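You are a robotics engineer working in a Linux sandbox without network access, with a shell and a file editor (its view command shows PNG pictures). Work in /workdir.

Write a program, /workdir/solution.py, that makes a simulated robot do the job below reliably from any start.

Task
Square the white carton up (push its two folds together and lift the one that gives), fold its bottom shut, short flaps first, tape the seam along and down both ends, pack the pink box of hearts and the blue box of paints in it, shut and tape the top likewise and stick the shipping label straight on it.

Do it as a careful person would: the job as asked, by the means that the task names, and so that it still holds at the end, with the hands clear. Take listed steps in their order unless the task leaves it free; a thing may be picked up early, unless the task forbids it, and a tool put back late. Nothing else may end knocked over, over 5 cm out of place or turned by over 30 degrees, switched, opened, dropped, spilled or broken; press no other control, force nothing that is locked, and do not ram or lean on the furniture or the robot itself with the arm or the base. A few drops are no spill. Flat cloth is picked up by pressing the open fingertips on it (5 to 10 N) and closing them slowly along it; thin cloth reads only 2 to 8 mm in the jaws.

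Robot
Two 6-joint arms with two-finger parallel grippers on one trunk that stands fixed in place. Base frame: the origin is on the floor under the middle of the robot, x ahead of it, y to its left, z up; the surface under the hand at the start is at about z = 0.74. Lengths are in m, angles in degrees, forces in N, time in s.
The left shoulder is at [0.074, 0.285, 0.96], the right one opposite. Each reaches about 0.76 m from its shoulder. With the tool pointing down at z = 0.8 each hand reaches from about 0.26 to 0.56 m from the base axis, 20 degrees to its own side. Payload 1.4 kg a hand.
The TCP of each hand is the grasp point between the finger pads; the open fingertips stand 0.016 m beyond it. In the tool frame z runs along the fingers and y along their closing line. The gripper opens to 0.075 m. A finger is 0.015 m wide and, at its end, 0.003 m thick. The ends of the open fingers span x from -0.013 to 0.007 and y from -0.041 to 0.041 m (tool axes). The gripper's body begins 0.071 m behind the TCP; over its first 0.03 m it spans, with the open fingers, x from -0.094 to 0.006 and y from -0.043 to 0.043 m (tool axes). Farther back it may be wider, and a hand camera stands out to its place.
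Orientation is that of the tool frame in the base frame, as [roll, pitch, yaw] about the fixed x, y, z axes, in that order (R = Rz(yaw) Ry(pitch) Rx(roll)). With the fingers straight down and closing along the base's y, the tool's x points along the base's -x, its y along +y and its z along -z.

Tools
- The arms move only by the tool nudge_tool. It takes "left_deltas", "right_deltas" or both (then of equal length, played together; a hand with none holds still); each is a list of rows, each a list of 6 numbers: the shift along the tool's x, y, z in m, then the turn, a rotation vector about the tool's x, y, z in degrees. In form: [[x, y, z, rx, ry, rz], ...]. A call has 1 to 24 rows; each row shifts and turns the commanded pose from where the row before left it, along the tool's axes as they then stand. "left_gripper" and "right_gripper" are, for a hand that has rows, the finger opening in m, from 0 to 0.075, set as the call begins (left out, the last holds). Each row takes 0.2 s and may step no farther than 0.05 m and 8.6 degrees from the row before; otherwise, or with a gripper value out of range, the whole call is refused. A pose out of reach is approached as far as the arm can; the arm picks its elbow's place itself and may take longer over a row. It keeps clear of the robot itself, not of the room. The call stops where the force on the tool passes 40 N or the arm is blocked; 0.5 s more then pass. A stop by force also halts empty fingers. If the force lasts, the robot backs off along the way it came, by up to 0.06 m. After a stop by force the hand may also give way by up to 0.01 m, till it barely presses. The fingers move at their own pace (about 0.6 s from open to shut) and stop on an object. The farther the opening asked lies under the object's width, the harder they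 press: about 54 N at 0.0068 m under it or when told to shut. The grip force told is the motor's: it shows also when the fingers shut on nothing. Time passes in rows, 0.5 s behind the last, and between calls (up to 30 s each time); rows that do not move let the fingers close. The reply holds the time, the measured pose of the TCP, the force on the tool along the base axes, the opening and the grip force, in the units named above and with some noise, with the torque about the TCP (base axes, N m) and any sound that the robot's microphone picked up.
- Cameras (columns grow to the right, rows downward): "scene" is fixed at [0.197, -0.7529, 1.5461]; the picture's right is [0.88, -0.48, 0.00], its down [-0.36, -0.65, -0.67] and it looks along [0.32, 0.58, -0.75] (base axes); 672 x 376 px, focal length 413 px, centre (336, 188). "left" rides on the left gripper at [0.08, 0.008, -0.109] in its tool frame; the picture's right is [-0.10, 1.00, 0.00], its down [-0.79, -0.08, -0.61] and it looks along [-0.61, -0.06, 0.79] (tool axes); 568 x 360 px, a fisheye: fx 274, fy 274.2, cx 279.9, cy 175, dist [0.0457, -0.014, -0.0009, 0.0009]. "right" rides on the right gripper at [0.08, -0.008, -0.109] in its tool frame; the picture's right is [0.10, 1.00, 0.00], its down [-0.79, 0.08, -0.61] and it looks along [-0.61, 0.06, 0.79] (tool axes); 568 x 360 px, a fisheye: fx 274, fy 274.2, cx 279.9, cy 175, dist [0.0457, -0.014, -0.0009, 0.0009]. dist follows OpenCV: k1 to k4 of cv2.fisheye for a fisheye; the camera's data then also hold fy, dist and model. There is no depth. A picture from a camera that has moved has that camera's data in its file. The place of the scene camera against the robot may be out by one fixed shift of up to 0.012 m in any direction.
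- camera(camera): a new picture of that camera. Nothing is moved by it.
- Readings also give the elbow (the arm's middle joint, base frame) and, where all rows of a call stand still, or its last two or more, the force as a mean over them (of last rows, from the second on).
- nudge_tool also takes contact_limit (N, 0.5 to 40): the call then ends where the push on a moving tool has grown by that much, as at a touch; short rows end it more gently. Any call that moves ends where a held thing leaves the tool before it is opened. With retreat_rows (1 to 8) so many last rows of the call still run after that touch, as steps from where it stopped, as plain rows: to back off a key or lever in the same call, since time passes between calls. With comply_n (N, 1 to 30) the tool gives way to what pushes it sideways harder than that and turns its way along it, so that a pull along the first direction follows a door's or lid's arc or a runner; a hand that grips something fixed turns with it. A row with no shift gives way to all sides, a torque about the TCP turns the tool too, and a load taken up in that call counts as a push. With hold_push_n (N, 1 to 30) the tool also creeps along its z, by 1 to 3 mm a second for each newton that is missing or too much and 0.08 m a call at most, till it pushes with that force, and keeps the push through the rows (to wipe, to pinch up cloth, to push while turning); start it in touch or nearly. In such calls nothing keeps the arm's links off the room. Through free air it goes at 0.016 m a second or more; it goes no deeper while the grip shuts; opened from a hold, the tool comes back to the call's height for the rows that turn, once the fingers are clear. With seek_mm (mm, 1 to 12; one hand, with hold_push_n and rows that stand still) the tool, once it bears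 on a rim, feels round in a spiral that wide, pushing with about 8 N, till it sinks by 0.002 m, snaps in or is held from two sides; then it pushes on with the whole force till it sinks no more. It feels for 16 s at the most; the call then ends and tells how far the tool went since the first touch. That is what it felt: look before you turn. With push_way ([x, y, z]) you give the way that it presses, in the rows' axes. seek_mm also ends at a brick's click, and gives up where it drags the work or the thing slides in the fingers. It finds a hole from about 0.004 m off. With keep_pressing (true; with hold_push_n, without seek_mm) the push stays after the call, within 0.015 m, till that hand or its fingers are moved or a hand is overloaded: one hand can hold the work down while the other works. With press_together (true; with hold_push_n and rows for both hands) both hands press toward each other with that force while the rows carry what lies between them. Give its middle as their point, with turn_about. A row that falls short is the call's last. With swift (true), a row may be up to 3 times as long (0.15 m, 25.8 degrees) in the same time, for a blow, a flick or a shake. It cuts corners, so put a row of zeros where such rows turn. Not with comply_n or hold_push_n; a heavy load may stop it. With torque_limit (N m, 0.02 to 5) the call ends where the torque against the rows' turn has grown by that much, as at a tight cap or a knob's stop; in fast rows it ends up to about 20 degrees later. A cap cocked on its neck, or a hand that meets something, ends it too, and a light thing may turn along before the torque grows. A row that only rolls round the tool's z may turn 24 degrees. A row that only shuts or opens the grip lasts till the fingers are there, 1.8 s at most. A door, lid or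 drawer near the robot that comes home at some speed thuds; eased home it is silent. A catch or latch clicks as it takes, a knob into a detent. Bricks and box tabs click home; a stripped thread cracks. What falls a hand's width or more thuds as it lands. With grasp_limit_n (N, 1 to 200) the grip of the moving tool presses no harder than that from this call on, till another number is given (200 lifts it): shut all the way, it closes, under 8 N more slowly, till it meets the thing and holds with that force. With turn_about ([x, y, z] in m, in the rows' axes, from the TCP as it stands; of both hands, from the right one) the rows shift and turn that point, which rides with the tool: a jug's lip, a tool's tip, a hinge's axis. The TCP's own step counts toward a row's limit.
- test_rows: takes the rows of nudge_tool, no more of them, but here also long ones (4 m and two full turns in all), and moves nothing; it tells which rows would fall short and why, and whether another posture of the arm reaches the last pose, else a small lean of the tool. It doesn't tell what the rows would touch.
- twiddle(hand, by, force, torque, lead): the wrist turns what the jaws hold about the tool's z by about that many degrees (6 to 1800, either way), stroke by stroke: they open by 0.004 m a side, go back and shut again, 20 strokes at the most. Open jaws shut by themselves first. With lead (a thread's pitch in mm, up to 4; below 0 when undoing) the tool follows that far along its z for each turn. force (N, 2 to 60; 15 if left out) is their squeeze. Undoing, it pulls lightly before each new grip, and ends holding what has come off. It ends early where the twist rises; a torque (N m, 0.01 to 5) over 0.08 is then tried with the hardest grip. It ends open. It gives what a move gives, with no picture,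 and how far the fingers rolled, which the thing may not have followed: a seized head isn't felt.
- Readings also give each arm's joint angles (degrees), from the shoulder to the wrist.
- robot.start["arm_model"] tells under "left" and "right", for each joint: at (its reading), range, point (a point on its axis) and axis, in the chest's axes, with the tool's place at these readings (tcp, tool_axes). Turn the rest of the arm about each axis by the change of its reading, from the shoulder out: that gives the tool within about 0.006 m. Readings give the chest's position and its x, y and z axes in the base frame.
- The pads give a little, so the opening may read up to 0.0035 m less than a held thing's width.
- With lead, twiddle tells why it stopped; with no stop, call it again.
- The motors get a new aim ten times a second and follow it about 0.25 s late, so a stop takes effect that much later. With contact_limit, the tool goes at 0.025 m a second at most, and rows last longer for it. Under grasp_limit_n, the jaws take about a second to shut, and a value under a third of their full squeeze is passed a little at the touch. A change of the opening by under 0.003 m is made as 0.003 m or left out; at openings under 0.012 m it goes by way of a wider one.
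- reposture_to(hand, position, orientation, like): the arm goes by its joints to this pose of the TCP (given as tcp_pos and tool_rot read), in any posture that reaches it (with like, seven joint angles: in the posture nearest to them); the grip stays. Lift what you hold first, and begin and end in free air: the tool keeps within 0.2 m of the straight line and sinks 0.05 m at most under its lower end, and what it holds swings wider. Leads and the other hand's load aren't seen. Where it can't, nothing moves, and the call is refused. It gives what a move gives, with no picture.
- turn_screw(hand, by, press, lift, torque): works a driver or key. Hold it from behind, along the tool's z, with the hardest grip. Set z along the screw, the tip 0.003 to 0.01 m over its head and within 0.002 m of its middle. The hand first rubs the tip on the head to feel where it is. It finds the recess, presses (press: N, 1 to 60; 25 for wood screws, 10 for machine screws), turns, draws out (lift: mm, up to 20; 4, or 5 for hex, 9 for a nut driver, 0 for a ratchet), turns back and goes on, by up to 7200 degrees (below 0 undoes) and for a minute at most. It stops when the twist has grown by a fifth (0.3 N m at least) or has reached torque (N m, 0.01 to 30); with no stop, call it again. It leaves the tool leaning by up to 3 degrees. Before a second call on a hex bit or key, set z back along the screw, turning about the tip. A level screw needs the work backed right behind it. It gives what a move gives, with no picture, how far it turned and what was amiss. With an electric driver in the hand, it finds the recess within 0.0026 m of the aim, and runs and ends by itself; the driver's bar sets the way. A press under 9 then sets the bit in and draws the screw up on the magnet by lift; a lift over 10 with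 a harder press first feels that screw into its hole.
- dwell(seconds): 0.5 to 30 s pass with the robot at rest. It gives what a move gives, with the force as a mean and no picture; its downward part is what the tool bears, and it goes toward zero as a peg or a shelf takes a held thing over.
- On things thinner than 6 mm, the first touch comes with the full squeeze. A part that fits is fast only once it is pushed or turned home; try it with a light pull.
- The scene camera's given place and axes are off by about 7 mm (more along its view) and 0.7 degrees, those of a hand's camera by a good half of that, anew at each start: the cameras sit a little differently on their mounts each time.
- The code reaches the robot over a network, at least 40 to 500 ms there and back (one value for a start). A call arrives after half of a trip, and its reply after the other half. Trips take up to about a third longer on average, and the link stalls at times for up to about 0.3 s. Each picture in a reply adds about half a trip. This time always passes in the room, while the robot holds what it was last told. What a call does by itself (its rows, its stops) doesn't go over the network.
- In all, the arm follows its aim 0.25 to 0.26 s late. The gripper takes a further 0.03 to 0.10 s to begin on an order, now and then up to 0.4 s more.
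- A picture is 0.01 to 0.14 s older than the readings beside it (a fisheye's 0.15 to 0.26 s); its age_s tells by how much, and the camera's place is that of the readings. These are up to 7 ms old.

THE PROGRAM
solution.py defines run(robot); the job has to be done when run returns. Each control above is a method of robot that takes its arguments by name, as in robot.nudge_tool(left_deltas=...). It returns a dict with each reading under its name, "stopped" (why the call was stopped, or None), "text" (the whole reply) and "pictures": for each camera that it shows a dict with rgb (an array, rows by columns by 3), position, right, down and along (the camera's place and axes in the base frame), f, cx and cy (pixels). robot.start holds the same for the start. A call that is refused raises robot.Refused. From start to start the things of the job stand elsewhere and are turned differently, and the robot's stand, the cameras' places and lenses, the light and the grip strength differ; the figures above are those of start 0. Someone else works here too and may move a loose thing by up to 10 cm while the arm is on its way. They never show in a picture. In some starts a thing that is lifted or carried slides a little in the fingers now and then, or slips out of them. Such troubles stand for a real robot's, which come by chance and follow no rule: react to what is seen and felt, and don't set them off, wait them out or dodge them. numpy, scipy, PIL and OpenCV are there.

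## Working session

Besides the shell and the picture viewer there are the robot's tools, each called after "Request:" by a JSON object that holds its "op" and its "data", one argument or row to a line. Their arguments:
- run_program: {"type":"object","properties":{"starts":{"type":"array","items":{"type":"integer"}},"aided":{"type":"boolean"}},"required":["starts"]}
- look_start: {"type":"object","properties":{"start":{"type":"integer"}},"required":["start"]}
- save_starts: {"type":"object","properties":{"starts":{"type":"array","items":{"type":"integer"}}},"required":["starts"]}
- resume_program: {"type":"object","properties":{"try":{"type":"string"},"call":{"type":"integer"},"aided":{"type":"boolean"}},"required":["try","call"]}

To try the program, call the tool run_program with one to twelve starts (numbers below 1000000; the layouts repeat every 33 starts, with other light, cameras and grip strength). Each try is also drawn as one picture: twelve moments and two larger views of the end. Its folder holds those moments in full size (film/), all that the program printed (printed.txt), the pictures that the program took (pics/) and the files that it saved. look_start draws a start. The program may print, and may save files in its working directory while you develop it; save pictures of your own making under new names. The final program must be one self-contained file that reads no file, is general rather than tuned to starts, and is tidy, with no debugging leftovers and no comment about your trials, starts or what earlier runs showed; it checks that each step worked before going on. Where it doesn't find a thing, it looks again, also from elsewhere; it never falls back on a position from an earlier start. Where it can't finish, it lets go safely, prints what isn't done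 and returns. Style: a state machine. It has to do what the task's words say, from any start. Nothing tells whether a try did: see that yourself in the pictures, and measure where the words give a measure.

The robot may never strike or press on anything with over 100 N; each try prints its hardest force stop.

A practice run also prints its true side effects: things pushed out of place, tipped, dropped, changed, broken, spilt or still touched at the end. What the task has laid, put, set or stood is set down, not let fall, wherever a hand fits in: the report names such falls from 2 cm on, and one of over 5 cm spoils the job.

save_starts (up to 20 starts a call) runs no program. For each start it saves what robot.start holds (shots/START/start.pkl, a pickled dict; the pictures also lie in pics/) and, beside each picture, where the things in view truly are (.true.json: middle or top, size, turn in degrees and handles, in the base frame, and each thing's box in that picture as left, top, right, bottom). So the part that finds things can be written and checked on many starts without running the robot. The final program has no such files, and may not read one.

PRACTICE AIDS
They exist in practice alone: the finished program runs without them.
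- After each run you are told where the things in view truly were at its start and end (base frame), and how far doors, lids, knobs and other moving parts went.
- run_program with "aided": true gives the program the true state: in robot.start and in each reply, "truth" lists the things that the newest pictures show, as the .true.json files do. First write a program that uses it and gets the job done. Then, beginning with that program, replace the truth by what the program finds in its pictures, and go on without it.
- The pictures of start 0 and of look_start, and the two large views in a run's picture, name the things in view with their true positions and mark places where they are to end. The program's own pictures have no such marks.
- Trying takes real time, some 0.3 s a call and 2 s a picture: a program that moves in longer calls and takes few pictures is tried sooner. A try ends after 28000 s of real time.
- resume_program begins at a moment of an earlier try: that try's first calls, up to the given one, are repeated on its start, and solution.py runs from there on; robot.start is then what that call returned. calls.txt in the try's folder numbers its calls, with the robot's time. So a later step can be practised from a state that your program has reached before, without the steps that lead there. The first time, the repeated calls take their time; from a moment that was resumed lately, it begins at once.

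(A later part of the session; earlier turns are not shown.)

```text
start 127: the program ran to its end; ended at 1450 s after 748 calls; force stops 0; side effects: none; picture: runs/116_start127/film.png
truly, at the start (base frame, m): white carton middle [0.39, -0.192, 0.742], turned -82.0 degrees; pink box of hearts middle [0.501, 0.006, 0.76], turned -82.0 degrees; white carton inside top [0.345, -0.198, 0.813], turned -82.0 degrees; blue box of paints middle [0.44, 0.117, 0.757], turned -1.0 degrees; shipping label middle [0.673, 0.068, 0.815], turned -99.0 degrees; white carton front bottom flap middle [0.304, -0.204, 0.742], turned to 0.0 degrees (shut 90.0, open 0.0); white carton left bottom flap middle [0.304, -0.173, 0.748], turned to 0.0 degrees (shut 90.0, open 0.0); white carton back bottom flap middle [0.323, -0.342, 0.751], turned to 0.0 degrees (shut 90.0, open 0.0); white carton left wall middle [0.385, -0.162, 0.748], turned to 2.0 degrees (shut 90.0, open 0.0); white carton back wall middle [0.409, -0.33, 0.751], turned to 178.0 degrees (shut 90.0, open 0.0); white carton left top flap middle [0.467, -0.151, 0.748], turned to 0.0 degrees (shut 90.0, open 0.0); white carton front top flap middle [0.475, -0.18, 0.742], turned to 0.0 degrees (shut 90.0, open 0.0); white carton back top flap middle [0.494, -0.318, 0.751], turned to 0.0 degrees (shut 90.0, open 0.0); red tape gun middle [0.536, -0.519, 0.769], turned 8.0 degrees
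truly, at the end (base frame, m): white carton middle [0.52, -0.069, 0.792], turned -84.0 degrees; shipping label middle [0.416, -0.082, 0.845], turned -173.0 degrees; white carton right top flap middle [0.456, -0.143, 0.839], turned to 89.8 degrees (shut 90.0, open 0.0); white carton right wall middle [0.459, -0.179, 0.792], turned to 89.8 degrees (shut 90.0, open 0.0); white carton back top flap middle [0.412, -0.081, 0.843], turned to 90.2 degrees (shut 90.0, open 0.0); white carton back wall middle [0.377, -0.085, 0.792], turned to 90.2 degrees (shut 90.0, open 0.0); white carton front top flap middle [0.484, -0.073, 0.843], turned to 90.1 degrees (shut 90.0, open 0.0); red tape gun middle [0.538, -0.518, 0.769], turned 8.0 degrees; white carton left top flap middle [0.441, -0.011, 0.839], turned to 89.8 degrees (shut 90.0, open 0.0); white carton left wall middle [0.437, 0.024, 0.792], turned to 89.8 degrees (shut 90.0, open 0.0)
truly, parts that move: white carton front bottom flap turns from 90 (shut) to 0 (open) degrees: 0 at the start, -0.3 to 90.3 on the way, 90 at the end; white carton left bottom flap turns from 90 (shut) to 0 (open) degrees: 0 at the start, 0 to 126.1 on the way, 89.7 at the end; white carton back bottom flap turns from 90 (shut) to 0 (open) degrees: 0 at the start, -0.5 to 90.3 on the way, 90 at the end; white carton left wall turns from 90 (shut) to 0 (open) degrees: 2 at the start, 2 to 135 on the way, 89.8 at the end; white carton back wall turns from 90 (shut) to 0 (open) degrees: 178 at the start, 45 to 178 on the way, 90.2 at the end; white carton left top flap turns from 90 (shut) to 0 (open) degrees: 0 at the start, 0 to 102.8 on the way, 89.8 at the end; white carton front top flap turns from 90 (shut) to 0 (open) degrees: 0 at the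 start, -2.6 to 90.3 on the way, 90.1 at the end; white carton back top flap turns from 90 (shut) to 0 (open) degrees: 0 at the start, -0.1 to 90.3 on the way, 90.2 at the end
clear_work_place: the pink box slipped out of the hand
tape: the gun slipped out of the hand
Tape at the bottom, on the right wall, the seam and the left wall: [0.059 0.199 0.059] m
take_gun: the gun slipped out of the hand
Tape at the top, on the right wall, the seam and the left wall: [0.08  0.199 0.08 ] m
The label is turned by -1 degrees and lies 0.001 m from its goal.
The job is done.

start 99: the program ran to its end; ended at 1447 s after 653 calls; force stops 0; side effects: none; picture: runs/116_start99/film.png
truly, at the start (base frame, m): white carton middle [0.342, -0.257, 0.742], turned -59.0 degrees; pink box of hearts middle [0.338, 0.001, 0.76], turned -50.0 degrees; white carton inside top [0.303, -0.28, 0.813], turned -59.0 degrees; blue box of paints middle [0.336, 0.182, 0.757], turned -81.0 degrees; shipping label middle [0.553, 0.025, 0.815], turned -111.0 degrees; white carton front bottom flap middle [0.268, -0.302, 0.742], turned to 0.0 degrees (shut 90.0, open 0.0); white carton back wall middle [0.414, -0.377, 0.751], turned to 178.0 degrees (shut 90.0, open 0.0); white carton back bottom flap middle [0.34, -0.421, 0.751], turned to 0.0 degrees (shut 90.0, open 0.0); white carton left wall middle [0.326, -0.231, 0.748], turned to 2.0 degrees (shut 90.0, open 0.0); white carton left bottom flap middle [0.255, -0.274, 0.748], turned to 0.0 degrees (shut 90.0, open 0.0); white carton front top flap middle [0.416, -0.213, 0.742], turned to 0.0 degrees (shut 90.0, open 0.0); white carton left top flap middle [0.397, -0.189, 0.748], turned to 0.0 degrees (shut 90.0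, open 0.0); white carton back top flap middle [0.488, -0.332, 0.751], turned to 0.0 degrees (shut 90.0, open 0.0); red tape gun middle [0.397, -0.605, 0.769], turned 9.0 degrees; carton leaflet middle [0.742, -0.31, 0.873], turned -87.0 degrees
truly, at the end (base frame, m): white carton middle [0.471, -0.096, 0.792], turned -90.0 degrees; white carton inside top [0.399, -0.096, 0.748], turned -90.0 degrees; shipping label middle [0.371, -0.099, 0.845], turned -180.0 degrees; white carton right top flap middle [0.398, -0.162, 0.839], turned to 89.7 degrees (shut 90.0, open 0.0); white carton right wall middle [0.398, -0.198, 0.792], turned to 89.8 degrees (shut 90.0, open 0.0); white carton back top flap middle [0.362, -0.096, 0.843], turned to 90.1 degrees (shut 90.0, open 0.0); white carton front top flap middle [0.435, -0.096, 0.843], turned to 90.1 degrees (shut 90.0, open 0.0); white carton back wall middle [0.327, -0.096, 0.792], turned to 90.2 degrees (shut 90.0, open 0.0); red tape gun middle [0.399, -0.605, 0.769], turned 9.0 degrees; white carton left top flap middle [0.399, -0.03, 0.839], turned to 89.7 degrees (shut 90.0, open 0.0); white carton left wall middle [0.399, 0.006, 0.792], turned to 89.8 degrees (shut 90.0, open 0.0); carton leaflet middle [0.742, -0.31, 0.873], turned -87.0 degrees; label feeder middle [0.583, 0.013, 0.777], turned -111.0 degrees
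truly, parts that move: white carton front bottom flap turns from 90 (shut) to 0 (open) degrees: 0 at the start, 0 to 90.3 on the way, 90 at the end; white carton back wall turns from 90 (shut) to 0 (open) degrees: 178 at the start, 45 to 178 on the way, 90.2 at the end; white carton back bottom flap turns from 90 (shut) to 0 (open) degrees: 0 at the start, -0.2 to 90.3 on the way, 90 at the end; white carton left wall turns from 90 (shut) to 0 (open) degrees: 2 at the start, 2 to 135 on the way, 89.8 at the end; white carton left bottom flap turns from 90 (shut) to 0 (open) degrees: 0 at the start, 0 to 127.7 on the way, 89.7 at the end; white carton front top flap turns from 90 (shut) to 0 (open) degrees: 0 at the start, -0.5 to 90.3 on the way, 90.1 at the end; white carton left top flap turns from 90 (shut) to 0 (open) degrees: 0 at the start, -1.2 to 102.9 on the way, 89.7 at the end; white carton back top flap turns from 90 (shut) to 0 (open) degrees: 0 at the start, -0.9 to 90.3 on the way, 90.1 at the end
Tape at the bottom, on the right wall, the seam and the left wall: [0.061 0.199 0.058] m
Tape at the top, on the right wall, the seam and the left wall: [0.08  0.199 0.08 ] m
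The label is turned by 0 degrees and lies 0.004 m from its goal.
The job is done.

start 100: the program ran to its end; ended at 1239 s after 621 calls; force stops 0; side effects: none; picture: runs/116_start100/film.png
truly, at the start (base frame, m): pink box of hearts middle [0.292, 0.052, 0.76], turned -13.0 degrees; white carton inside top [0.448, -0.078, 0.813], turned -121.0 degrees; blue box of paints middle [0.457, 0.101, 0.757], turned 120.0 degrees; shipping label middle [0.62, 0.117, 0.815], turned -95.0 degrees; white carton back bottom flap middle [0.34, -0.177, 0.751], turned to 0.0 degrees (shut 90.0, open 0.0); white carton right bottom flap middle [0.328, -0.205, 0.744], turned to -0.0 degrees (shut 90.0, open 0.0); white carton back wall middle [0.414, -0.221, 0.751], turned to 178.0 degrees (shut 90.0, open 0.0); white carton back top flap middle [0.488, -0.265, 0.751], turned to 0.0 degrees (shut 90.0, open 0.0); white carton front bottom flap middle [0.412, -0.057, 0.742], turned to 0.0 degrees (shut 90.0, open 0.0); white carton left bottom flap middle [0.431, -0.033, 0.748], turned to 0.0 degrees (shut 90.0, open 0.0); white carton left wall middle [0.501, -0.075, 0.748], turned to 2.0 degrees (shut 90.0, open 0.0); white carton front top flap middle [0.56, -0.145, 0.742], turned to 0.0 degrees (shut 90.0, open 0.0); red tape gun middle [0.396, -0.439, 0.769], turned 9.0 degrees; white carton left top flap middle [0.572, -0.117, 0.748], turned to 0.0 degrees (shut 90.0, open 0.0); label feeder middle [0.653, 0.114, 0.777], turned -95.0 degrees; carton leaflet middle [0.763, -0.215, 0.873], turned -88.0 degrees
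truly, at the end (base frame, m): white carton middle [0.516, -0.074, 0.792], turned -85.0 degrees; shipping label middle [0.417, -0.086, 0.845], turned -176.0 degrees; red tape gun middle [0.4, -0.439, 0.769], turned 8.0 degrees; white carton right top flap middle [0.449, -0.148, 0.839], turned to 89.7 degrees (shut 90.0, open 0.0); white carton right wall middle [0.453, -0.184, 0.792], turned to 88.7 degrees (shut 90.0, open 0.0); white carton back top flap middle [0.408, -0.087, 0.843], turned to 90.1 degrees (shut 90.0, open 0.0); white carton back wall middle [0.373, -0.09, 0.792], turned to 91.3 degrees (shut 90.0, open 0.0); white carton front top flap middle [0.48, -0.077, 0.843], turned to 90.1 degrees (shut 90.0, open 0.0); white carton left top flap middle [0.439, -0.016, 0.839], turned to 89.7 degrees (shut 90.0, open 0.0); white carton left wall middle [0.435, 0.019, 0.792], turned to 88.7 degrees (shut 90.0, open 0.0); label feeder middle [0.653, 0.114, 0.777], turned -95.0 degrees; carton leaflet middle [0.763, -0.215, 0.873], turned -88.0 degrees
truly, parts that move: white carton back bottom flap turns from 90 (shut) to 0 (open) degrees: 0 at the start, -0.2 to 90.3 on the way, 90 at the end; white carton right bottom flap turns from 90 (shut) to 0 (open) degrees: -0 at the start, -0.1 to 126.1 on the way, 89.7 at the end; white carton back wall turns from 90 (shut) to 0 (open) degrees: 178 at the start, 45 to 178 on the way, 91.3 at the end; white carton back top flap turns from 90 (shut) to 0 (open) degrees: 0 at the start, -2.9 to 90.3 on the way, 90.1 at the end; white carton front bottom flap turns from 90 (shut) to 0 (open) degrees: 0 at the start, 0 to 90.3 on the way, 90 at the end; white carton left bottom flap turns from 90 (shut) to 0 (open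) degrees: 0 at the start, 0 to 131.2 on the way, 89.7 at the end; white carton left wall turns from 90 (shut) to 0 (open) degrees: 2 at the start, 2 to 135.1 on the way, 88.7 at the end; white carton front top flap turns from 90 (shut) to 0 (open) degrees: 0 at the start, -1.6 to 90.3 on the way, 90.1 at the end
Tape at the bottom, on the right wall, the seam and the left wall: [0.061 0.199 0.059] m
Tape at the top, on the right wall, the seam and the left wall: [0.08  0.199 0.08 ] m
The label is turned by 0 degrees and lies 0.004 m from its goal.
The job is done.

start 101: the program ran to its end; ended at 1286 s after 666 calls; force stops 0; side effects: none; picture: runs/116_start101/film.png
truly, at the start (base frame, m): white carton middle [0.477, -0.194, 0.742], turned -58.0 degrees; pink box of hearts middle [0.447, 0.044, 0.76], turned 173.0 degrees; white carton inside top [0.439, -0.218, 0.813], turned -58.0 degrees; blue box of paints middle [0.518, 0.235, 0.757], turned -123.0 degrees; shipping label middle [0.607, -0.002, 0.815], turned -60.0 degrees; white carton left bottom flap middle [0.391, -0.212, 0.748], turned to 0.0 degrees (shut 90.0, open 0.0); white carton front bottom flap middle [0.404, -0.24, 0.742], turned to 0.0 degrees (shut 90.0, open 0.0); white carton left wall middle [0.461, -0.168, 0.748], turned to 2.0 degrees (shut 90.0, open 0.0); white carton left top flap middle [0.531, -0.125, 0.748], turned to 0.0 degrees (shut 90.0, open 0.0); white carton front top flap middle [0.55, -0.148, 0.742], turned to 0.0 degrees (shut 90.0, open 0.0); white carton back bottom flap middle [0.478, -0.358, 0.751], turned to 0.0 degrees (shut 90.0, open 0.0); label feeder middle [0.635, 0.014, 0.777], turned -60.0 degrees; white carton back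 wall middle [0.551, -0.313, 0.751], turned to 178.0 degrees (shut 90.0, open 0.0); white carton back top flap middle [0.624, -0.267, 0.751], turned to 0.0 degrees (shut 90.0, open 0.0)
truly, at the end (base frame, m): white carton middle [0.482, -0.145, 0.792], turned -87.0 degrees; shipping label middle [0.384, -0.155, 0.845], turned -177.0 degrees; white carton right top flap middle [0.414, -0.215, 0.839], turned to 89.7 degrees (shut 90.0, open 0.0); white carton right wall middle [0.416, -0.251, 0.792], turned to 89.8 degrees (shut 90.0, open 0.0); white carton back top flap middle [0.374, -0.151, 0.843], turned to 90.0 degrees (shut 90.0, open 0.0); white carton front top flap middle [0.447, -0.147, 0.843], turned to 90.0 degrees (shut 90.0, open 0.0); white carton back wall middle [0.339, -0.153, 0.792], turned to 90.2 degrees (shut 90.0, open 0.0); white carton left top flap middle [0.407, -0.083, 0.839], turned to 89.7 degrees (shut 90.0, open 0.0); white carton left wall middle [0.405, -0.047, 0.792], turned to 89.8 degrees (shut 90.0, open 0.0); red tape gun middle [0.646, -0.585, 0.769], turned 16.0 degrees
truly, parts that move: white carton left bottom flap turns from 90 (shut) to 0 (open) degrees: 0 at the start, 0 to 131.2 on the way, 89.7 at the end; white carton front bottom flap turns from 90 (shut) to 0 (open) degrees: 0 at the start, -1.9 to 90.3 on the way, 90 at the end; white carton left wall turns from 90 (shut) to 0 (open) degrees: 2 at the start, 2 to 135 on the way, 89.8 at the end; white carton left top flap turns from 90 (shut) to 0 (open) degrees: 0 at the start, -0.5 to 102.8 on the way, 89.7 at the end; white carton front top flap turns from 90 (shut) to 0 (open) degrees: 0 at the start, -0.6 to 90.3 on the way, 90 at the end; white carton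 back bottom flap turns from 90 (shut) to 0 (open) degrees: 0 at the start, -1.6 to 90.3 on the way, 90 at the end; white carton back wall turns from 90 (shut) to 0 (open) degrees: 178 at the start, 45 to 178 on the way, 90.2 at the end; white carton back top flap turns from 90 (shut) to 0 (open) degrees: 0 at the start, -0.1 to 90.3 on the way, 90 at the end
Tape at the bottom, on the right wall, the seam and the left wall: [0.061 0.199 0.059] m
Tape at the top, on the right wall, the seam and the left wall: [0.08  0.199 0.08 ] m
The label is turned by -1 degrees and lies 0.001 m from its goal.
The job is done.

start 102: the program ran to its end; ended at 1523 s after 637 calls; force stops 0; side effects: none; picture: runs/116_start102/film.png
truly, at the start (base frame, m): white carton middle [0.429, -0.07, 0.742], turned -90.0 degrees; pink box of hearts middle [0.467, 0.134, 0.76], turned 26.0 degrees; white carton inside top [0.384, -0.07, 0.813], turned -90.0 degrees; blue box of paints middle [0.413, 0.307, 0.757], turned 157.0 degrees; shipping label middle [0.587, 0.17, 0.815], turned -90.0 degrees; white carton front bottom flap middle [0.343, -0.07, 0.742], turned to 0.0 degrees (shut 90.0, open 0.0); white carton left bottom flap middle [0.347, -0.04, 0.748], turned to 0.0 degrees (shut 90.0, open 0.0); white carton back bottom flap middle [0.343, -0.21, 0.751], turned to 0.0 degrees (shut 90.0, open 0.0); white carton left wall middle [0.429, -0.04, 0.748], turned to 2.0 degrees (shut 90.0, open 0.0); white carton right bottom flap middle [0.347, -0.24, 0.744], turned to -0.0 degrees (shut 90.0, open 0.0); white carton back wall middle [0.429, -0.21, 0.751], turned to 178.0 degrees (shut 90.0, open 0.0); white carton right wall middle [0.429,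 -0.24, 0.744], turned to 2.0 degrees (shut 90.0, open 0.0); white carton left top flap middle [0.511, -0.04, 0.748], turned to 0.0 degrees (shut 90.0, open 0.0); white carton front top flap middle [0.515, -0.07, 0.742], turned to 0.0 degrees (shut 90.0, open 0.0); white carton back top flap middle [0.515, -0.21, 0.751], turned to 0.0 degrees (shut 90.0, open 0.0); white carton right top flap middle [0.511, -0.24, 0.744], turned to -0.0 degrees (shut 90.0, open 0.0)
truly, at the end (base frame, m): white carton middle [0.521, -0.068, 0.792], turned -84.0 degrees; shipping label middle [0.417, -0.081, 0.845], turned -175.0 degrees; white carton right top flap middle [0.457, -0.142, 0.839], turned to 89.8 degrees (shut 90.0, open 0.0); white carton right wall middle [0.46, -0.177, 0.792], turned to 89.9 degrees (shut 90.0, open 0.0); red tape gun middle [0.456, -0.456, 0.769], turned 10.0 degrees; white carton back top flap middle [0.414, -0.08, 0.843], turned to 90.1 degrees (shut 90.0, open 0.0); white carton back wall middle [0.378, -0.084, 0.792], turned to 90.1 degrees (shut 90.0, open 0.0); white carton front top flap middle [0.485, -0.072, 0.843], turned to 90.0 degrees (shut 90.0, open 0.0); white carton left top flap middle [0.442, -0.01, 0.839], turned to 89.8 degrees (shut 90.0, open 0.0); white carton left wall middle [0.439, 0.025, 0.792], turned to 89.9 degrees (shut 90.0, open 0.0); label feeder middle [0.62, 0.17, 0.777], turned -90.0 degrees
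truly, parts that move: white carton front bottom flap turns from 90 (shut) to 0 (open) degrees: 0 at the start, -0.1 to 90.3 on the way, 90 at the end; white carton left bottom flap turns from 90 (shut) to 0 (open) degrees: 0 at the start, 0 to 124.9 on the way, 89.7 at the end; white carton back bottom flap turns from 90 (shut) to 0 (open) degrees: 0 at the start, -0.2 to 90.3 on the way, 90 at the end; white carton left wall turns from 90 (shut) to 0 (open) degrees: 2 at the start, 2 to 135.1 on the way, 89.9 at the end; white carton right bottom flap turns from 90 (shut) to 0 (open) degrees: -0 at the start, -0.4 to 122.6 on the way, 89.7 at the end; white carton back wall turns from 90 (shut) to 0 (open) degrees: 178 at the start, 45 to 178 on the way, 90.1 at the end; white carton right wall turns from 90 (shut) to 0 (open) degrees: 2 at the start, 2 to 135.1 on the way, 89.9 at the end; white carton left top flap turns from 90 (shut) to 0 (open) degrees: 0 at the start, -1.4 to 102.8 on the way, 89.8 at the end
Tape at the bottom, on the right wall, the seam and the left wall: [0.059 0.199 0.059] m
Tape at the top, on the right wall, the seam and the left wall: [0.08  0.199 0.08 ] m
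The label is turned by -1 degrees and lies 0.007 m from its goal.
The job is done.

start 103: the program ran to its end; ended at 1207 s after 624 calls; force stops 0; side effects: none; picture: runs/116_start103/film.png
truly, at the start (base frame, m): white carton middle [0.48, -0.098, 0.742], turned -79.0 degrees; pink box of hearts middle [0.444, 0.095, 0.76], turned -94.0 degrees; white carton inside top [0.436, -0.107, 0.813], turned -79.0 degrees; blue box of paints middle [0.462, 0.263, 0.757], turned -64.0 degrees; shipping label middle [0.617, 0.244, 0.815], turned -75.0 degrees; white carton left bottom flap middle [0.394, -0.084, 0.748], turned to 0.0 degrees (shut 90.0, open 0.0); white carton front bottom flap middle [0.395, -0.114, 0.742], turned to 0.0 degrees (shut 90.0, open 0.0); white carton back bottom flap middle [0.422, -0.252, 0.751], turned to 0.0 degrees (shut 90.0, open 0.0); white carton left wall middle [0.474, -0.069, 0.748], turned to 2.0 degrees (shut 90.0, open 0.0); white carton back wall middle [0.506, -0.236, 0.751], turned to 178.0 degrees (shut 90.0, open 0.0); white carton left top flap middle [0.555, -0.053, 0.748], turned to 0.0 degrees (shut 90.0, open 0.0); white carton front top flap middle [0.565, -0.082, 0.742], turned to 0.0 degrees (shut 90.0, open 0.0); white carton back top flap middle [0.591, -0.219, 0.751], turned to 0.0 degrees (shut 90.0, open 0.0); red tape gun middle [0.554, -0.425, 0.769], turned 20.0 degrees
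truly, at the end (base frame, m): white carton middle [0.532, -0.091, 0.792], turned -91.0 degrees; shipping label middle [0.428, -0.089, 0.845], turned 179.0 degrees; white carton right top flap middle [0.457, -0.158, 0.839], turned to 89.7 degrees (shut 90.0, open 0.0); white carton right wall middle [0.458, -0.194, 0.792], turned to 87.4 degrees (shut 90.0, open 0.0); white carton back top flap middle [0.424, -0.094, 0.843], turned to 90.0 degrees (shut 90.0, open 0.0); red tape gun middle [0.553, -0.426, 0.769], turned 21.0 degrees; white carton back wall middle [0.388, -0.093, 0.792], turned to 92.6 degrees (shut 90.0, open 0.0); white carton front top flap middle [0.496, -0.09, 0.843], turned to 90.0 degrees (shut 90.0, open 0.0); white carton left top flap middle [0.463, -0.026, 0.839], turned to 89.7 degrees (shut 90.0, open 0.0); label feeder middle [0.648, 0.252, 0.777], turned -75.0 degrees; white carton left wall middle [0.462, 0.01, 0.792], turned to 87.4 degrees (shut 90.0, open 0.0)
truly, parts that move: white carton left bottom flap turns from 90 (shut) to 0 (open) degrees: 0 at the start, 0 to 112.2 on the way, 89.7 at the end; white carton front bottom flap turns from 90 (shut) to 0 (open) degrees: 0 at the start, -6.4 to 90.4 on the way, 90 at the end; white carton back bottom flap turns from 90 (shut) to 0 (open) degrees: 0 at the start, -5.5 to 90.3 on the way, 90 at the end; white carton left wall turns from 90 (shut) to 0 (open) degrees: 2 at the start, 2 to 135 on the way, 87.4 at the end; white carton back wall turns from 90 (shut) to 0 (open) degrees: 178 at the start, 45 to 178 on the way, 92.6 at the end; white carton left top flap turns from 90 (shut) to 0 (open) degrees: 0 at the start, 0 to 102.8 on the way, 89.7 at the end; white carton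 front top flap turns from 90 (shut) to 0 (open) degrees: 0 at the start, -0.4 to 90.3 on the way, 90 at the end; white carton back top flap turns from 90 (shut) to 0 (open) degrees: 0 at the start, 0 to 90.3 on the way, 90 at the end
Tape at the bottom, on the right wall, the seam and the left wall: [0.059 0.199 0.058] m
Tape at the top, on the right wall, the seam and the left wall: [0.08  0.199 0.08 ] m
The label is turned by -1 degrees and lies 0.001 m from its goal.
The job is done.

start 104: the program ran to its end; ended at 1367 s after 608 calls; force stops 0; side effects: none; picture: runs/116_start104/film.png
truly, at the start (base frame, m): white carton middle [0.321, -0.072, 0.742], turned -63.0 degrees; pink box of hearts middle [0.363, 0.114, 0.76], turned 124.0 degrees; white carton inside top [0.281, -0.093, 0.813], turned -63.0 degrees; blue box of paints middle [0.402, 0.269, 0.757], turned -107.0 degrees; shipping label middle [0.514, 0.173, 0.815], turned -85.0 degrees; white carton left wall middle [0.307, -0.046, 0.748], turned to 2.0 degrees (shut 90.0, open 0.0); white carton left bottom flap middle [0.234, -0.084, 0.748], turned to 0.0 degrees (shut 90.0, open 0.0); white carton front bottom flap middle [0.244, -0.112, 0.742], turned to 0.0 degrees (shut 90.0, open 0.0); white carton left top flap middle [0.38, -0.008, 0.748], turned to 0.0 degrees (shut 90.0, open 0.0); white carton front top flap middle [0.397, -0.033, 0.742], turned to 0.0 degrees (shut 90.0, open 0.0); white carton back wall middle [0.385, -0.197, 0.751], turned to 178.0 degrees (shut 90.0, open 0.0); white carton back bottom flap middle [0.309, -0.236, 0.751], turned to 0.0 degrees (shut 90.0, open 0.0); white carton back top flap middle [0.462, -0.157, 0.751],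 turned to 0.0 degrees (shut 90.0, open 0.0); white carton right wall middle [0.399, -0.223, 0.744], turned to 2.0 degrees (shut 90.0, open 0.0); white carton right bottom flap middle [0.326, -0.261, 0.744], turned to -0.0 degrees (shut 90.0, open 0.0); label feeder middle [0.547, 0.175, 0.777], turned -85.0 degrees
truly, at the end (base frame, m): white carton middle [0.386, -0.066, 0.861], turned -84.0 degrees; pink box of hearts middle [0.392, 0.343, 0.76], turned 37.0 degrees; white carton inside top [0.458, -0.058, 0.906], turned -84.0 degrees; blue box of paints middle [0.28, 0.337, 0.757], turned -144.0 degrees; shipping label middle [0.514, 0.173, 0.815], turned -85.0 degrees; red tape gun middle [0.445, -0.414, 0.769], turned 173.0 degrees; white carton right wall middle [0.469, -0.159, 0.861], turned to 89.6 degrees (shut 90.0, open 0.0); white carton right bottom flap middle [0.465, -0.124, 0.908], turned to 89.9 degrees (shut 90.0, open 0.0); white carton right top flap middle [0.469, -0.159, 0.779], turned to 0.0 degrees (shut 90.0, open 0.0); white carton front bottom flap middle [0.422, -0.062, 0.912], turned to 90.2 degrees (shut 90.0, open 0.0); white carton back bottom flap middle [0.494, -0.055, 0.912], turned to 90.1 degrees (shut 90.0, open 0.0); white carton back wall middle [0.529, -0.051, 0.861], turned to 90.4 degrees (shut 90.0, open 0.0); white carton front top flap middle [0.387, -0.066, 0.775], turned to 1.5 degrees (shut 90.0, open 0.0); carton leaflet middle [0.73, -0.167, 0.873], turned -88.0 degrees; white carton left bottom flap middle [0.45, 0.008, 0.908], turned to 89.9 degrees (shut 90.0, open 0.0); label feeder middle [0.547, 0.175, 0.777], turned -85.0 degrees
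truly, parts that move: white carton left wall turns from 90 (shut) to 0 (open) degrees: 2 at the start, 2 to 135 on the way, 89.6 at the end; white carton left bottom flap turns from 90 (shut) to 0 (open) degrees: 0 at the start, 0 to 123.3 on the way, 89.9 at the end; white carton front bottom flap turns from 90 (shut) to 0 (open) degrees: 0 at the start, 0 to 90.3 on the way, 90.2 at the end; white carton left top flap turns from 90 (shut) to 0 (open) degrees: 0 at the start, 0 to 9.3 on the way, 0.8 at the end; white carton front top flap turns from 90 (shut) to 0 (open) degrees: 0 at the start, -2.2 to 2.2 on the way, 1.5 at the end; white carton back wall turns from 90 (shut) to 0 (open) degrees: 178 at the start, 45 to 178 on the way, 90.4 at the end; white carton back bottom flap turns from 90 (shut) to 0 (open) degrees: 0 at the start, -0.2 to 90.4 on the way, 90.1 at the end; white carton back top flap turns from 90 (shut) to 0 (open) degrees: 0 at the start, -5.1 to 5.6 on the way, 3.9 at the end
tape: the roller does not get over the rim
Tape at the bottom, on the right wall, the seam and the left wall: [0.067 0.199 0.   ] m
tape: the gun slipped out of the hand
Tape at the bottom, on the right wall, the seam and the left wall: [0.062 0.199 0.   ] m
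tape: the gun slipped out of the hand
Tape at the bottom, on the right wall, the seam and the left wall: [0.064 0.199 0.   ] m

start 105: the program ran to its end; ended at 1571 s after 726 calls; force stops 0; side effects: none; picture: runs/116_start105/film.png
truly, at the start (base frame, m): white carton middle [0.382, -0.179, 0.742], turned -94.0 degrees; pink box of hearts middle [0.354, 0.009, 0.76], turned -123.0 degrees; white carton inside top [0.337, -0.176, 0.813], turned -94.0 degrees; blue box of paints middle [0.414, 0.197, 0.757], turned 116.0 degrees; shipping label middle [0.553, 0.015, 0.815], turned -106.0 degrees; white carton front bottom flap middle [0.295, -0.173, 0.742], turned to 0.0 degrees (shut 90.0, open 0.0); white carton left bottom flap middle [0.301, -0.143, 0.748], turned to 0.0 degrees (shut 90.0, open 0.0); white carton back bottom flap middle [0.286, -0.313, 0.751], turned to 0.0 degrees (shut 90.0, open 0.0); white carton left wall middle [0.384, -0.149, 0.748], turned to 2.0 degrees (shut 90.0, open 0.0); white carton back wall middle [0.372, -0.319, 0.751], turned to 178.0 degrees (shut 90.0, open 0.0); white carton left top flap middle [0.466, -0.155, 0.748], turned to 0.0 degrees (shut 90.0, open 0.0); white carton front top flap middle [0.468, -0.185, 0.742], turned to 0.0 degrees (shut 90.0, open 0.0); white carton back top flap middle [0.458, -0.325, 0.751], turned to 0.0 degrees (shut 90.0, open 0.0); label feeder middle [0.585, 0.006, 0.777], turned -106.0 degrees; red tape gun middle [0.483, -0.551, 0.769], turned -5.0 degrees
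truly, at the end (base frame, m): white carton middle [0.47, -0.107, 0.792], turned -89.0 degrees; shipping label middle [0.369, -0.111, 0.845], turned -178.0 degrees; white carton right top flap middle [0.399, -0.174, 0.839], turned to 89.8 degrees (shut 90.0, open 0.0); white carton right wall middle [0.399, -0.21, 0.792], turned to 89.8 degrees (shut 90.0, open 0.0); white carton back top flap middle [0.362, -0.109, 0.843], turned to 90.1 degrees (shut 90.0, open 0.0); white carton front top flap middle [0.434, -0.108, 0.843], turned to 90.1 degrees (shut 90.0, open 0.0); white carton back wall middle [0.326, -0.109, 0.792], turned to 90.2 degrees (shut 90.0, open 0.0); white carton left top flap middle [0.398, -0.042, 0.839], turned to 89.8 degrees (shut 90.0, open 0.0); red tape gun middle [0.484, -0.552, 0.769], turned -5.0 degrees; white carton left wall middle [0.397, -0.006, 0.792], turned to 89.8 degrees (shut 90.0, open 0.0); label feeder middle [0.585, 0.006, 0.777], turned -106.0 degrees
truly, parts that move: white carton front bottom flap turns from 90 (shut) to 0 (open) degrees: 0 at the start, -2.6 to 90.3 on the way, 90 at the end; white carton left bottom flap turns from 90 (shut) to 0 (open) degrees: 0 at the start, 0 to 112.2 on the way, 89.7 at the end; white carton back bottom flap turns from 90 (shut) to 0 (open) degrees: 0 at the start, -1.9 to 90.3 on the way, 90 at the end; white carton left wall turns from 90 (shut) to 0 (open) degrees: 2 at the start, 2 to 135 on the way, 89.8 at the end; white carton back wall turns from 90 (shut) to 0 (open) degrees: 178 at the start, 45 to 178 on the way, 90.2 at the end; white carton left top flap turns from 90 (shut) to 0 (open) degrees: 0 at the start, -0.3 to 102.8 on the way, 89.8 at the end; white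 carton front top flap turns from 90 (shut) to 0 (open) degrees: 0 at the start, -1.4 to 90.3 on the way, 90.1 at the end; white carton back top flap turns from 90 (shut) to 0 (open) degrees: 0 at the start, -0.3 to 90.3 on the way, 90.1 at the end
Tape at the bottom, on the right wall, the seam and the left wall: [0.059 0.199 0.061] m
Tape at the top, on the right wall, the seam and the left wall: [0.08  0.199 0.08 ] m
The label is turned by 1 degrees and lies 0.001 m from its goal.
put_gun_back: the gun slipped out of the hand
The job is done.

start 106: the program ran to its end; ended at 1316 s after 646 calls; force stops 0; side effects: none; picture: runs/116_start106/film.png
truly, at the start (base frame, m): white carton middle [0.374, -0.249, 0.742], turned -64.0 degrees; pink box of hearts middle [0.434, -0.015, 0.76], turned 98.0 degrees; white carton inside top [0.334, -0.269, 0.813], turned -64.0 degrees; blue box of paints middle [0.421, 0.135, 0.757], turned 21.0 degrees; shipping label middle [0.606, 0.067, 0.815], turned -114.0 degrees; white carton left bottom flap middle [0.287, -0.259, 0.748], turned to 0.0 degrees (shut 90.0, open 0.0); white carton left wall middle [0.361, -0.222, 0.748], turned to 2.0 degrees (shut 90.0, open 0.0); white carton front bottom flap middle [0.297, -0.288, 0.742], turned to 0.0 degrees (shut 90.0, open 0.0); white carton left top flap middle [0.434, -0.186, 0.748], turned to 0.0 degrees (shut 90.0, open 0.0); white carton front top flap middle [0.451, -0.211, 0.742], turned to 0.0 degrees (shut 90.0, open 0.0); white carton back bottom flap middle [0.359, -0.413, 0.751], turned to 0.0 degrees (shut 90.0, open 0.0); white carton back wall middle [0.436, -0.375, 0.751], turned to 178.0 degrees (shut 90.0, open 0.0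); white carton back top flap middle [0.514, -0.336, 0.751], turned to 0.0 degrees (shut 90.0, open 0.0); red tape gun middle [0.453, -0.576, 0.769], turned 31.0 degrees
truly, at the end (base frame, m): white carton middle [0.518, -0.075, 0.792], turned -87.0 degrees; shipping label middle [0.416, -0.077, 0.845], turned -178.0 degrees; white carton right top flap middle [0.449, -0.145, 0.839], turned to 89.9 degrees (shut 90.0, open 0.0); white carton right wall middle [0.451, -0.18, 0.792], turned to 89.7 degrees (shut 90.0, open 0.0); white carton back top flap middle [0.41, -0.08, 0.843], turned to 90.2 degrees (shut 90.0, open 0.0); white carton back wall middle [0.374, -0.082, 0.792], turned to 90.3 degrees (shut 90.0, open 0.0); white carton front top flap middle [0.482, -0.076, 0.843], turned to 90.1 degrees (shut 90.0, open 0.0); red tape gun middle [0.456, -0.576, 0.769], turned 31.0 degrees; white carton left top flap middle [0.443, -0.012, 0.839], turned to 89.9 degrees (shut 90.0, open 0.0); white carton left wall middle [0.441, 0.023, 0.792], turned to 89.7 degrees (shut 90.0, open 0.0); carton leaflet middle [0.774, -0.298, 0.873], turned -98.0 degrees; label feeder middle [0.637, 0.054, 0.777], turned -114.0 degrees
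truly, parts that move: white carton left bottom flap turns from 90 (shut) to 0 (open) degrees: 0 at the start, 0 to 128.7 on the way, 89.7 at the end; white carton left wall turns from 90 (shut) to 0 (open) degrees: 2 at the start, 2 to 135.1 on the way, 89.7 at the end; white carton front bottom flap turns from 90 (shut) to 0 (open) degrees: 0 at the start, 0 to 90.3 on the way, 90.1 at the end; white carton left top flap turns from 90 (shut) to 0 (open) degrees: 0 at the start, -1.6 to 102.8 on the way, 89.9 at the end; white carton front top flap turns from 90 (shut) to 0 (open) degrees: 0 at the start, -0.6 to 90.3 on the way, 90.1 at the end; white carton back bottom flap turns from 90 (shut) to 0 (open) degrees: 0 at the start, 0 to 90.3 on the way, 90 at the end; white carton back wall turns from 90 (shut) to 0 (open) degrees: 178 at the start, 45 to 178 on the way, 90.3 at the end; white carton back top flap turns from 90 (shut) to 0 (open) degrees: 0 at the start, -2.1 to 90.3 on the way, 90.2 at the end
Tape at the bottom, on the right wall, the seam and the left wall: [0.059 0.199 0.058] m
Tape at the top, on the right wall, the seam and the left wall: [0.08  0.199 0.08 ] m
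The label is turned by -2 degrees and lies 0.008 m from its goal.
The job is done.
```

```bash
cd /workdir && ./sm 116 2>/dev/null | grep -A6 -E "start(121|104)" | cut -c1-600; cat src/j_closing.py; cat lg
```

```text
## runs/116_start104
0:survey 67:place_sheet 81:place_sheet 81:open_sheet 108:square_up 126:square_up 126:stand_up 143:square_up 143:stand_up 160:fold_short_flaps 182:fold_long_flaps 199:press_long_flaps 210:take_gun 229:take_gun 248:tape 
!! SETBACK Setback the roller does not get over the rim [('tape', 2950), ('lay', 2669), ('down_left_wall', 2646)]
287:recover 317:check_tape 334:take_gun 353:tape 
!! SETBACK Slipped the gun slipped out of the hand [('tape', 2950), ('lay', 2667), ('up_right_wall', 2614), ('travel', 699), ('move', 560), ('after_stop', 579)]
354:recover 372:fetch_gun 391:recover 403:check_tape 414:take_gun 434:tape 
!! SETBACK Slipped the gun slipped out of the hand [('tape', 2950), ('lay', 2667), ('up_right_wall', 2614), ('travel', 699), ('move', 560), ('after_stop', 579)]
--
## runs/116_start121
0:survey 66:place_sheet 79:place_sheet 79:open_sheet 110:square_up 128:square_up 128:stand_up 148:place_carton 165:fold_short_flaps 187:place_carton 204:fold_long_flaps 
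!! SETBACK Setback a long flap has not stayed folded [('fold_long_flaps', 2916)]
221:recover 236:place_carton 254:press_long_flaps 265:take_gun 285:take_gun 303:tape 
!! SETBACK Setback the roller does not get over the rim [('tape', 2950), ('lay', 2669), ('down_left_wall', 2646)]
342:recover 
!! SETBACK Setback a hand fell short of its way [('recover', 3046), ('draw_back', 609), ('move', 560), ('after_stop', 587)]


# ---------------------------------------------------------------- folding and taping

class Folding:
    """Folds the upper flaps in. The walls give more easily than the flaps, so a hand always steadies them."""

    def __init__(self, scene):
        self.scene, self.rig = scene, scene.rig
        self.left, self.right = self.rig.left, self.rig.right

    @staticmethod
    def pad(R, way, gap):
        """The tip of the finger whose pad faces along a way."""
        return TIP - np.sign(way @ R[:, 1]) * gap / 2 * Y

    def push_flap(self, arm, hinge, way, R):
        """Folds a short flap with a finger's pad, while the other hand bears against the push."""
        at, other = self.pad(R, way, 0.06), self.rig.other(arm)
        hold = other.aim

        def both(angle):
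            push = 4.5 * min(1, 0.3 + angle / 30) * (cos(angle) * way - sin(angle) * Z)
            return {arm.name: Aim(hinge + 0.05 * (sin(angle) * way + cos(angle) * Z), R, at, push),
                    other.name: hold.pushing(hold.force - 3 * np.clip(min(angle / 15, 1.2 * cos(angle)), 0, 1) * way)}

        self.rig.move(**{arm.name: Aim(hinge - 0.02 * way + 0.052 * Z, R, at)}, jaws={arm.name: 0.06})
        for angles in np.array_split(np.linspace(0, 112, 13), 3):
            self.rig.move(**in_step(*map(both, angles)), gain=0.3)
        end = arm.here(at)
        self.rig.move(**{arm.name: [end.by(0.02 * Z), replace(end, p=at_height(end.p, hinge[2] + 0.06))],
                         other.name: hold}, free=True)

    @staticmethod
    def end_hinges(carton):
        """The hinges of the short flaps, each with the way the hand is turned there."""
        forward = tool(carton.state[2] + 90, 20)
        return [(carton.at(side * (HALF_LENGTH - CARD / 2), 0, -0.004), R)
                for side, R in ((-1, turn(carton.v, -22) @ forward), (1, forward @ turn(Y, -8)))]

    def hover(self, carton):
        (left_hinge, left_R), (right_hinge, right_R) = self.end_hinges(carton)
        self.rig.travel(Aim(left_hinge + 0.095 * Z - 0.02 * carton.u, left_R, self.pad(left_R, carton.u, 0.06)),
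                        Aim(right_hinge + 0.095 * Z, right_R), jaws=dict.fromkeys(SIDES, 0.06))

    def short_flaps(self, carton):
        rig, u = self.rig, carton.u
        (left_hinge, left_R), (right_hinge, right_R) = self.end_hinges(carton)
        pinch = Aim(right_hinge + 0.035 * Z, right_R)
        self.hover(carton)
        rig.move(right=pinch, times=2)
        rig.grip(right=0)
        rig.move(right=pinch.pushing(-3 * Z), gain=0)
        self.push_flap(self.left, left_hinge, u, left_R)
        stop = Aim(left_hinge - 0.004 * u - 0.015 * Z, left_R)
        rig.move(left=[stop.by(0.065 * Z - 0.036 * u), stop.by(-0.021 * u)], jaws={'left': 0}, free=True)
        rig.move(left=stop)
        rig.move(right=pinch.by(0.01 * Z), gain=0, jaws={'right': 0.06}, still=4)
        self.push_flap(self.right, right_hinge, -u, right_R)
        rig.move([stop.by(0.005 * Z - 0.026 * u), stop.by(0.075 * Z - 0.046 * u)], pinch.by(0.055 * Z + 0.04 * u),
                 free=True)

    @staticmethod
    def straddle(carton, name, roll, gap, inset=0.014, up=0.0, press=0.0):
        """Jaws round the end of a long flap, the inner finger on the short flap. Rolling them folds the long one."""
        side, tilt = SIDES[name], 68
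        roll = max(roll, 15) if name == 'right' else roll
        level = tool(azimuth(side * carton.u) + 0.15 * roll * (name == 'left'), tilt)
        at = vec(0.007, -np.sign(side * carton.v @ level[:, 1]) * gap / 2, 0.016 - 0.035 / sin(tilt))
        return Aim(carton.at(-side * LENGTH / 2, side * (0.071 - inset), up - 0.002 + 0.008 * sin(roll)),
                   level @ turn(Z, roll), at, -press * Z, Z if press > 3 else None)

    def long_flaps(self, carton):
        """Folds both long flaps so far that they hold the short ones down when they have sprung back.

        That twists the carton on the table a little; gives how it is to be expected.
        """
        rig = self.rig

        def both(*arguments, **options):
            return [self.straddle(carton, name, *arguments, **options) for name in SIDES]

        above = both(0, 0.05, 0.025, 0.045)
        rig.travel(*(aim.back(0.02).by(0.055 * Z) for aim in above), jaws=dict.fromkeys(SIDES, 0.05))
        rig.move(*(aim.back(0.02).by(0.045 * Z) for aim in above))
        rig.move(*above)
        rig.move(*both(0, 0.05, 0.025, press=3), gain=0.3)
        rig.move(*both(0, 0.05, 0.025, press=7), gain=0.5)
        rig.move(*both(0, 0.022, press=7), jaws=dict.fromkeys(SIDES, 0.022), gain=0.5)
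        with suppress(Setback):  # Also after a stop the jaws leave by the way below, as any other may hook a flap.
            for roll, gap, inset in ((20, 0.022, 0.014), (40, 0.028, 0.017), (58, 0.032, 0.018), (74, 0.032, 0.021),
                                     (86, 0.026, 0.029)):
                rig.move(*both(roll, gap, inset, press=8), gain=0.4, jaws=dict.fromkeys(SIDES, gap))
        for arm in rig.arms.values():
            arm.trim = np.zeros(6)
        rig.move(*both(60, 0.046, 0.03, 0.008), jaws=dict.fromkeys(SIDES, 0.046), gain=0.3)
        rig.move(*([aim.back(0.055), aim.back(0.06).by(0.05 * Z)] for aim in both(52, 0.046, 0.028, 0.008)), free=True)
        return replace(carton, state=np.r_[carton.state[:4] + vec(0, 0, 5, 0), HALF_IN])

    @staticmethod
    def behind_flap(carton, name, angle, out=0.0):
        """Shut fingertips on the outside of a long flap that stands at an angle."""
        side = SIDES[name]
        way = side * carton.v
        outward = sin(angle) * Z - cos(angle) * way
        hinge = carton.at(-side * 0.03 * (max(angle, 40) - 30) / 60, -side * WIDTH / 2)
        return Aim(hinge + 0.052 * (sin(angle) * way + cos(angle) * Z) + (0.005 + out) * outward,
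                   tool(azimuth(side * carton.u), 52), force=-(out == 0) * min(angle / 12, 6) * outward)

    def press_long_flaps(self, carton):
        """Each hand pushes a long flap right down, against the push of the other, so that both stay nearly shut."""
        rig, start = self.rig, min(carton.flaps[2:].min(), 40)

        def both(angle, out=0.0, up=0.0):
            return {name: arm.eased(self.behind_flap(carton, name, angle, out).by(up * Z), 14)
                    for name, arm in rig.arms.items()}

        rig.travel(**both(start, 0.016, 0.035), jaws=dict.fromkeys(SIDES, 0))
        rig.move(**both(start, 0.012))
        for angles in np.array_split(np.linspace(start, 92, 12), 4):
            rig.move(**in_step(*map(both, angles)), gain=0.3, step=0.015)
        rig.move(**in_step(both(70, 0.006), both(45, 0.012), both(45, 0.05)), free=True)

    def clasp(self, carton):
        """The left fingertips straddle both long flaps and press them shut."""
        rig = self.rig

        def hold(up, press=0.0):
            across = carton.slot.mean() * min(up / 0.06, 1)
            return Aim(carton.at(-0.024, across, up), tool(carton.state[2], 45), force=-press * Z)

        rig.travel(right=rest('right').by(-0.1 * Y))
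        rig.travel(left=hold(0.095), jaws={'left': OPEN})
        rig.move(left=hold(0.07), times=2)
        rig.move(left=hold(0.03, 3), gain=0.2)
        for up, press, gap in ((0.02, 6, 0.06), (0.008, 9, 0.044)):
            rig.move(left=hold(up, press), jaws={'left': gap}, gain=0)
        rig.move(left=hold(0.005).pushing(-14 * Z, Z), gain=0, times=2)
        if self.left.point()[2] > carton.rim[2] + 0.02:
            raise Setback('the long flaps do not go down')

    def unclasp(self):
        self.rig.move(left=self.left.here().by(0.09 * Z), jaws={'left': OPEN}, free=True)


ROLLER_RADIUS, TAPE_DOWN = 0.013, 0.054
ROLLER_AT_WALL = HALF_LENGTH + ROLLER_RADIUS
WRIST_SAG = 6  # degrees by which the wrist's command has to lead, under the gun's weight
LEAST_TAPE = vec(0.034, 0.18, 0.034)
# How far beyond its aim the loaded arm carries the roller across the seam, at the right wall and on the top.
ROLLER_DRIFT = {'bottom up': (-0.002, -0.002), 'upright': (0.007, 0.002)}


class Taping:
    """Runs the gun's roller up the right wall, along the seam and down the left wall of the shut carton.

    The arms cross at the left wall. A choice says how: the slant of the grip, the gun's last pitch,
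    and the place (along, across) and turn (bearing, tilt, roll) of the left fingertips that hold the carton down.
    """

    def __init__(self, scene, choice):
        self.rig, self.carton = scene.rig, scene.carton
        self.left, self.right = self.rig.left, self.rig.right
        self.slant, self.pitch = choice[:2]
        self.hold = Aim(self.carton.at(*choice[2:4], 0.003), tool(self.carton.state[2] + choice[4], *choice[5:]))
        self.grip = gun_grasp(ZERO, self.slant, True).R

    @classmethod
    def planned(cls, scene):
        choice, _ = refine(lambda trial: -cls(scene, trial).leeway(), vec(0, 82, 0.02, -0.03, 30, 26, -60),
                           vec(-12, 76, -0.02, -0.045, -10, 10, -90), vec(18, 85, 0.05, 0.01, 80, 31, 0),
                           scene.rig.random)
        return cls(scene, choice)

    def leeway(self):
        """How well the joints keep in their range and the arms clear of all else; 1 is enough."""
        left, right, wall = self.left, self.right, ROLLER_AT_WALL
        alone = [self.roller(*pose) for pose in ((wall + 0.02, -0.06, -15), (0.06, 0.015, -12), (-0.06, 0.015, 40),
                                                 (-0.14, -0.05, 26))]
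        wrist_room = (right.solve(alone[0])[0] - right.offset - LOWER)[3] - WRIST_SAG
        crossed = [self.roller(-0.1, 0.012, self.pitch, (-1, -6)), self.roller(-wall - 0.004, -0.016, self.pitch),
                   self.roller(0.008 - wall, -TAPE_DOWN, self.pitch, (5, -1.5))]
        rights, lefts = ([arm.angles(aim) for aim in aims] for arm, aims in ((right, crossed), (left, [self.hold])))
        rights += [right.motor_angles(q, aim) + right.offset for q, aim in zip(rights, crossed)]
        lefts += [left.motor_angles(lefts[0], self.hold.pushing(-13 * Z)) + left.offset]
        taper = right.as_read(np.array(rights), 0.022)
        gun = np.array([placed(GRIPS['gun'].load.spheres, aim.tcp, aim.R @ self.grip.T) for aim in crossed])
        terms = vec(right.margin(*alone, *crossed) / 4, wrist_room / 4, left.margin(self.hold) / 4,
                    (sphere_gap(left.as_read(np.array(lefts), 0)[:, None], taper).min() + 0.004) / 0.012,
                    sphere_gap(left.spheres(lefts[0], 0), gun).min() / 0.012,
                    (self.rig.room(taper, ['carton', 'gun']).min() + 0.022) / 0.012,
                    (self.rig.room(gun, ['carton', 'gun']).min() + 0.005) / 0.008)
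        return -np.log(np.exp(-2 * terms).sum()) / 2

    def roller(self, along, up, pitch, push=(0, 0), soft=None):
        """The roller's middle by the carton's rim. The gun points down, pitched toward the right."""
        u, drift = self.carton.u, np.interp(pitch, (-15, 5), ROLLER_DRIFT[self.carton.stance])
        gun = frame(-self.carton.v, sin(pitch) * u - cos(pitch) * Z)
        return Aim(self.carton.at(along, -drift, up), gun @ self.grip, GUN_ROLLER @ self.grip,
                   push[0] * u + push[1] * Z, soft)

    def roll(self, *arguments, gain=0.5, **options):
        """Moves the roller slowly; tells where it has got to, along the seam and above the rim."""
        self.rig.move(right=self.roller(*arguments, **options), gain=gain, step=0.008, angle=4)
        return np.array([self.carton.u, Z]) @ (self.right.point(self.right.aim.at) - self.carton.rim)

    def up_right_wall(self):
        """The roller is already rising as it meets the wall, since rolling back would cut the tape."""
        u, wall = self.carton.u, ROLLER_AT_WALL
        self.rig.travel(right=self.roller(wall + 0.055, -0.04, -15))
        for out, below in ((0.025, 0.014), (0.02, 0.012), (0.012, 0.006)):
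            self.roll(wall + out, -TAPE_DOWN - below, -15)
        self.roll(wall, -TAPE_DOWN + 0.004, -15, (-5, 0), gain=0.2)
        for up in (-0.032, -0.014):
            along, _ = self.roll(wall, up, -15, (-5, 0), u, gain=0.3)
        self.roll(along, -0.008, -15, (-1.5, 0), gain=0.3)
        if not any(self.roll(along, 0.018, -15, (0, 1), gain=0.7)[1] > 0.014 for _ in range(4)):
            raise Setback('the roller does not get over the rim')
        self.roll(along - 0.02, 0.018, -15, (-1, 0))
        self.roll(along - 0.025, 0.015, -15, (0, -8), gain=0.3)
        self.roll(0.06, 0.015, -12, (-1.5, -10), Z)

    def along_seam(self):
        here = self.left.here()
        self.rig.move(left=[here.by(0.02 * Z), here.by(0.04 * Z - 0.15 * self.carton.u)], free=True)
        self.rig.travel(left=aside('left'), jaws={'left': 0})
        for along, pitch in ((0.03, -5), (-0.005, 5), (-0.035, 20), (-0.06, 40), (-0.078, 60), (-0.086, self.pitch)):
            self.roll(along, 0.015, pitch, (-1.5, -10 if pitch < 50 else -7), Z)

    def down_left_wall(self):
        rig, hold, pitch, wall, u = self.rig, self.hold, self.pitch, ROLLER_AT_WALL, self.carton.u
        rig.travel(left=hold.by(0.03 * Z))
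        rig.move(left=hold.by(0.012 * Z))
        rig.move(left=hold.pushing(-5 * Z), gain=0)
        rig.move(left=self.left.here().pushing(-2 * u - 13 * Z), gain=0)
        top = (self.right.point(self.right.aim.at) - self.carton.rim)[2]
        for goal in np.arange(-0.094, -0.14, -0.006):
            along, up = self.roll(goal, top, pitch, (-1, -5), gain=0)
            if up < top - 0.005:
                break
        if not any(self.roll(min(along, -wall), -0.016, pitch, (0, -0.5), gain=0.4)[1] < -0.009 for _ in range(4)):
            raise Setback('the roller does not get over the rim')
        for goal, push in ((-0.022, 3), (-0.028, 5), (-0.04, 5), (-0.05, 5), (-TAPE_DOWN, 5)):
            along, up = self.roll(-wall, goal, pitch, (push, -1.5), u, gain=0.3)
            if up > goal + 0.02:
                raise Setback('the roller does not get down the wall')
        self.roll(along, up, pitch, (0, -1), gain=0)
        rig.move(left=hold.by(0.03 * Z), free=True)
        rig.travel(left=aside('left'))
        return along

    def cut(self, along):
        """Pitches the blade against the tape, then takes the gun away."""
        self.rig.heard = ''
        self.rig.move(right=[self.roller(along - 0.004, -TAPE_DOWN, pitch) for pitch in (60, 45, 30)], free=True)
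        for out, up in ((0.02, -0.05), (0.02, 0.06), (0.05, 0.11)):
            if up < 0.1 or 'snap' not in self.rig.heard:
                self.rig.move(right=self.roller(along - out, up, 26), free=True)
        if 'snap' not in self.rig.heard:
            raise Setback('the tape is not cut')

    def lay(self):
        self.up_right_wall()
        self.along_seam()
        self.cut(self.down_left_wall())
#!/bin/bash
# log of the last run (or run $3), from call $1 to call $2
d=${3:-$(ls runs | tail -1)}; awk -v a=${1:-0} -v b=${2:-99999} '/^Traceback/{exit} {if($1 ~ /^#/) n=substr($1,2)+0; if($1=="==") n=substr($2,2)+0; if(n>=a && n<=b && $2!="pic") print}' runs/$d/log.txt | sed 's/^\(#[0-9]*\) [0-9]*s [a-z_<>]*\//\1 /; s/, /,/g' | cut -c1-${W:-175}
```

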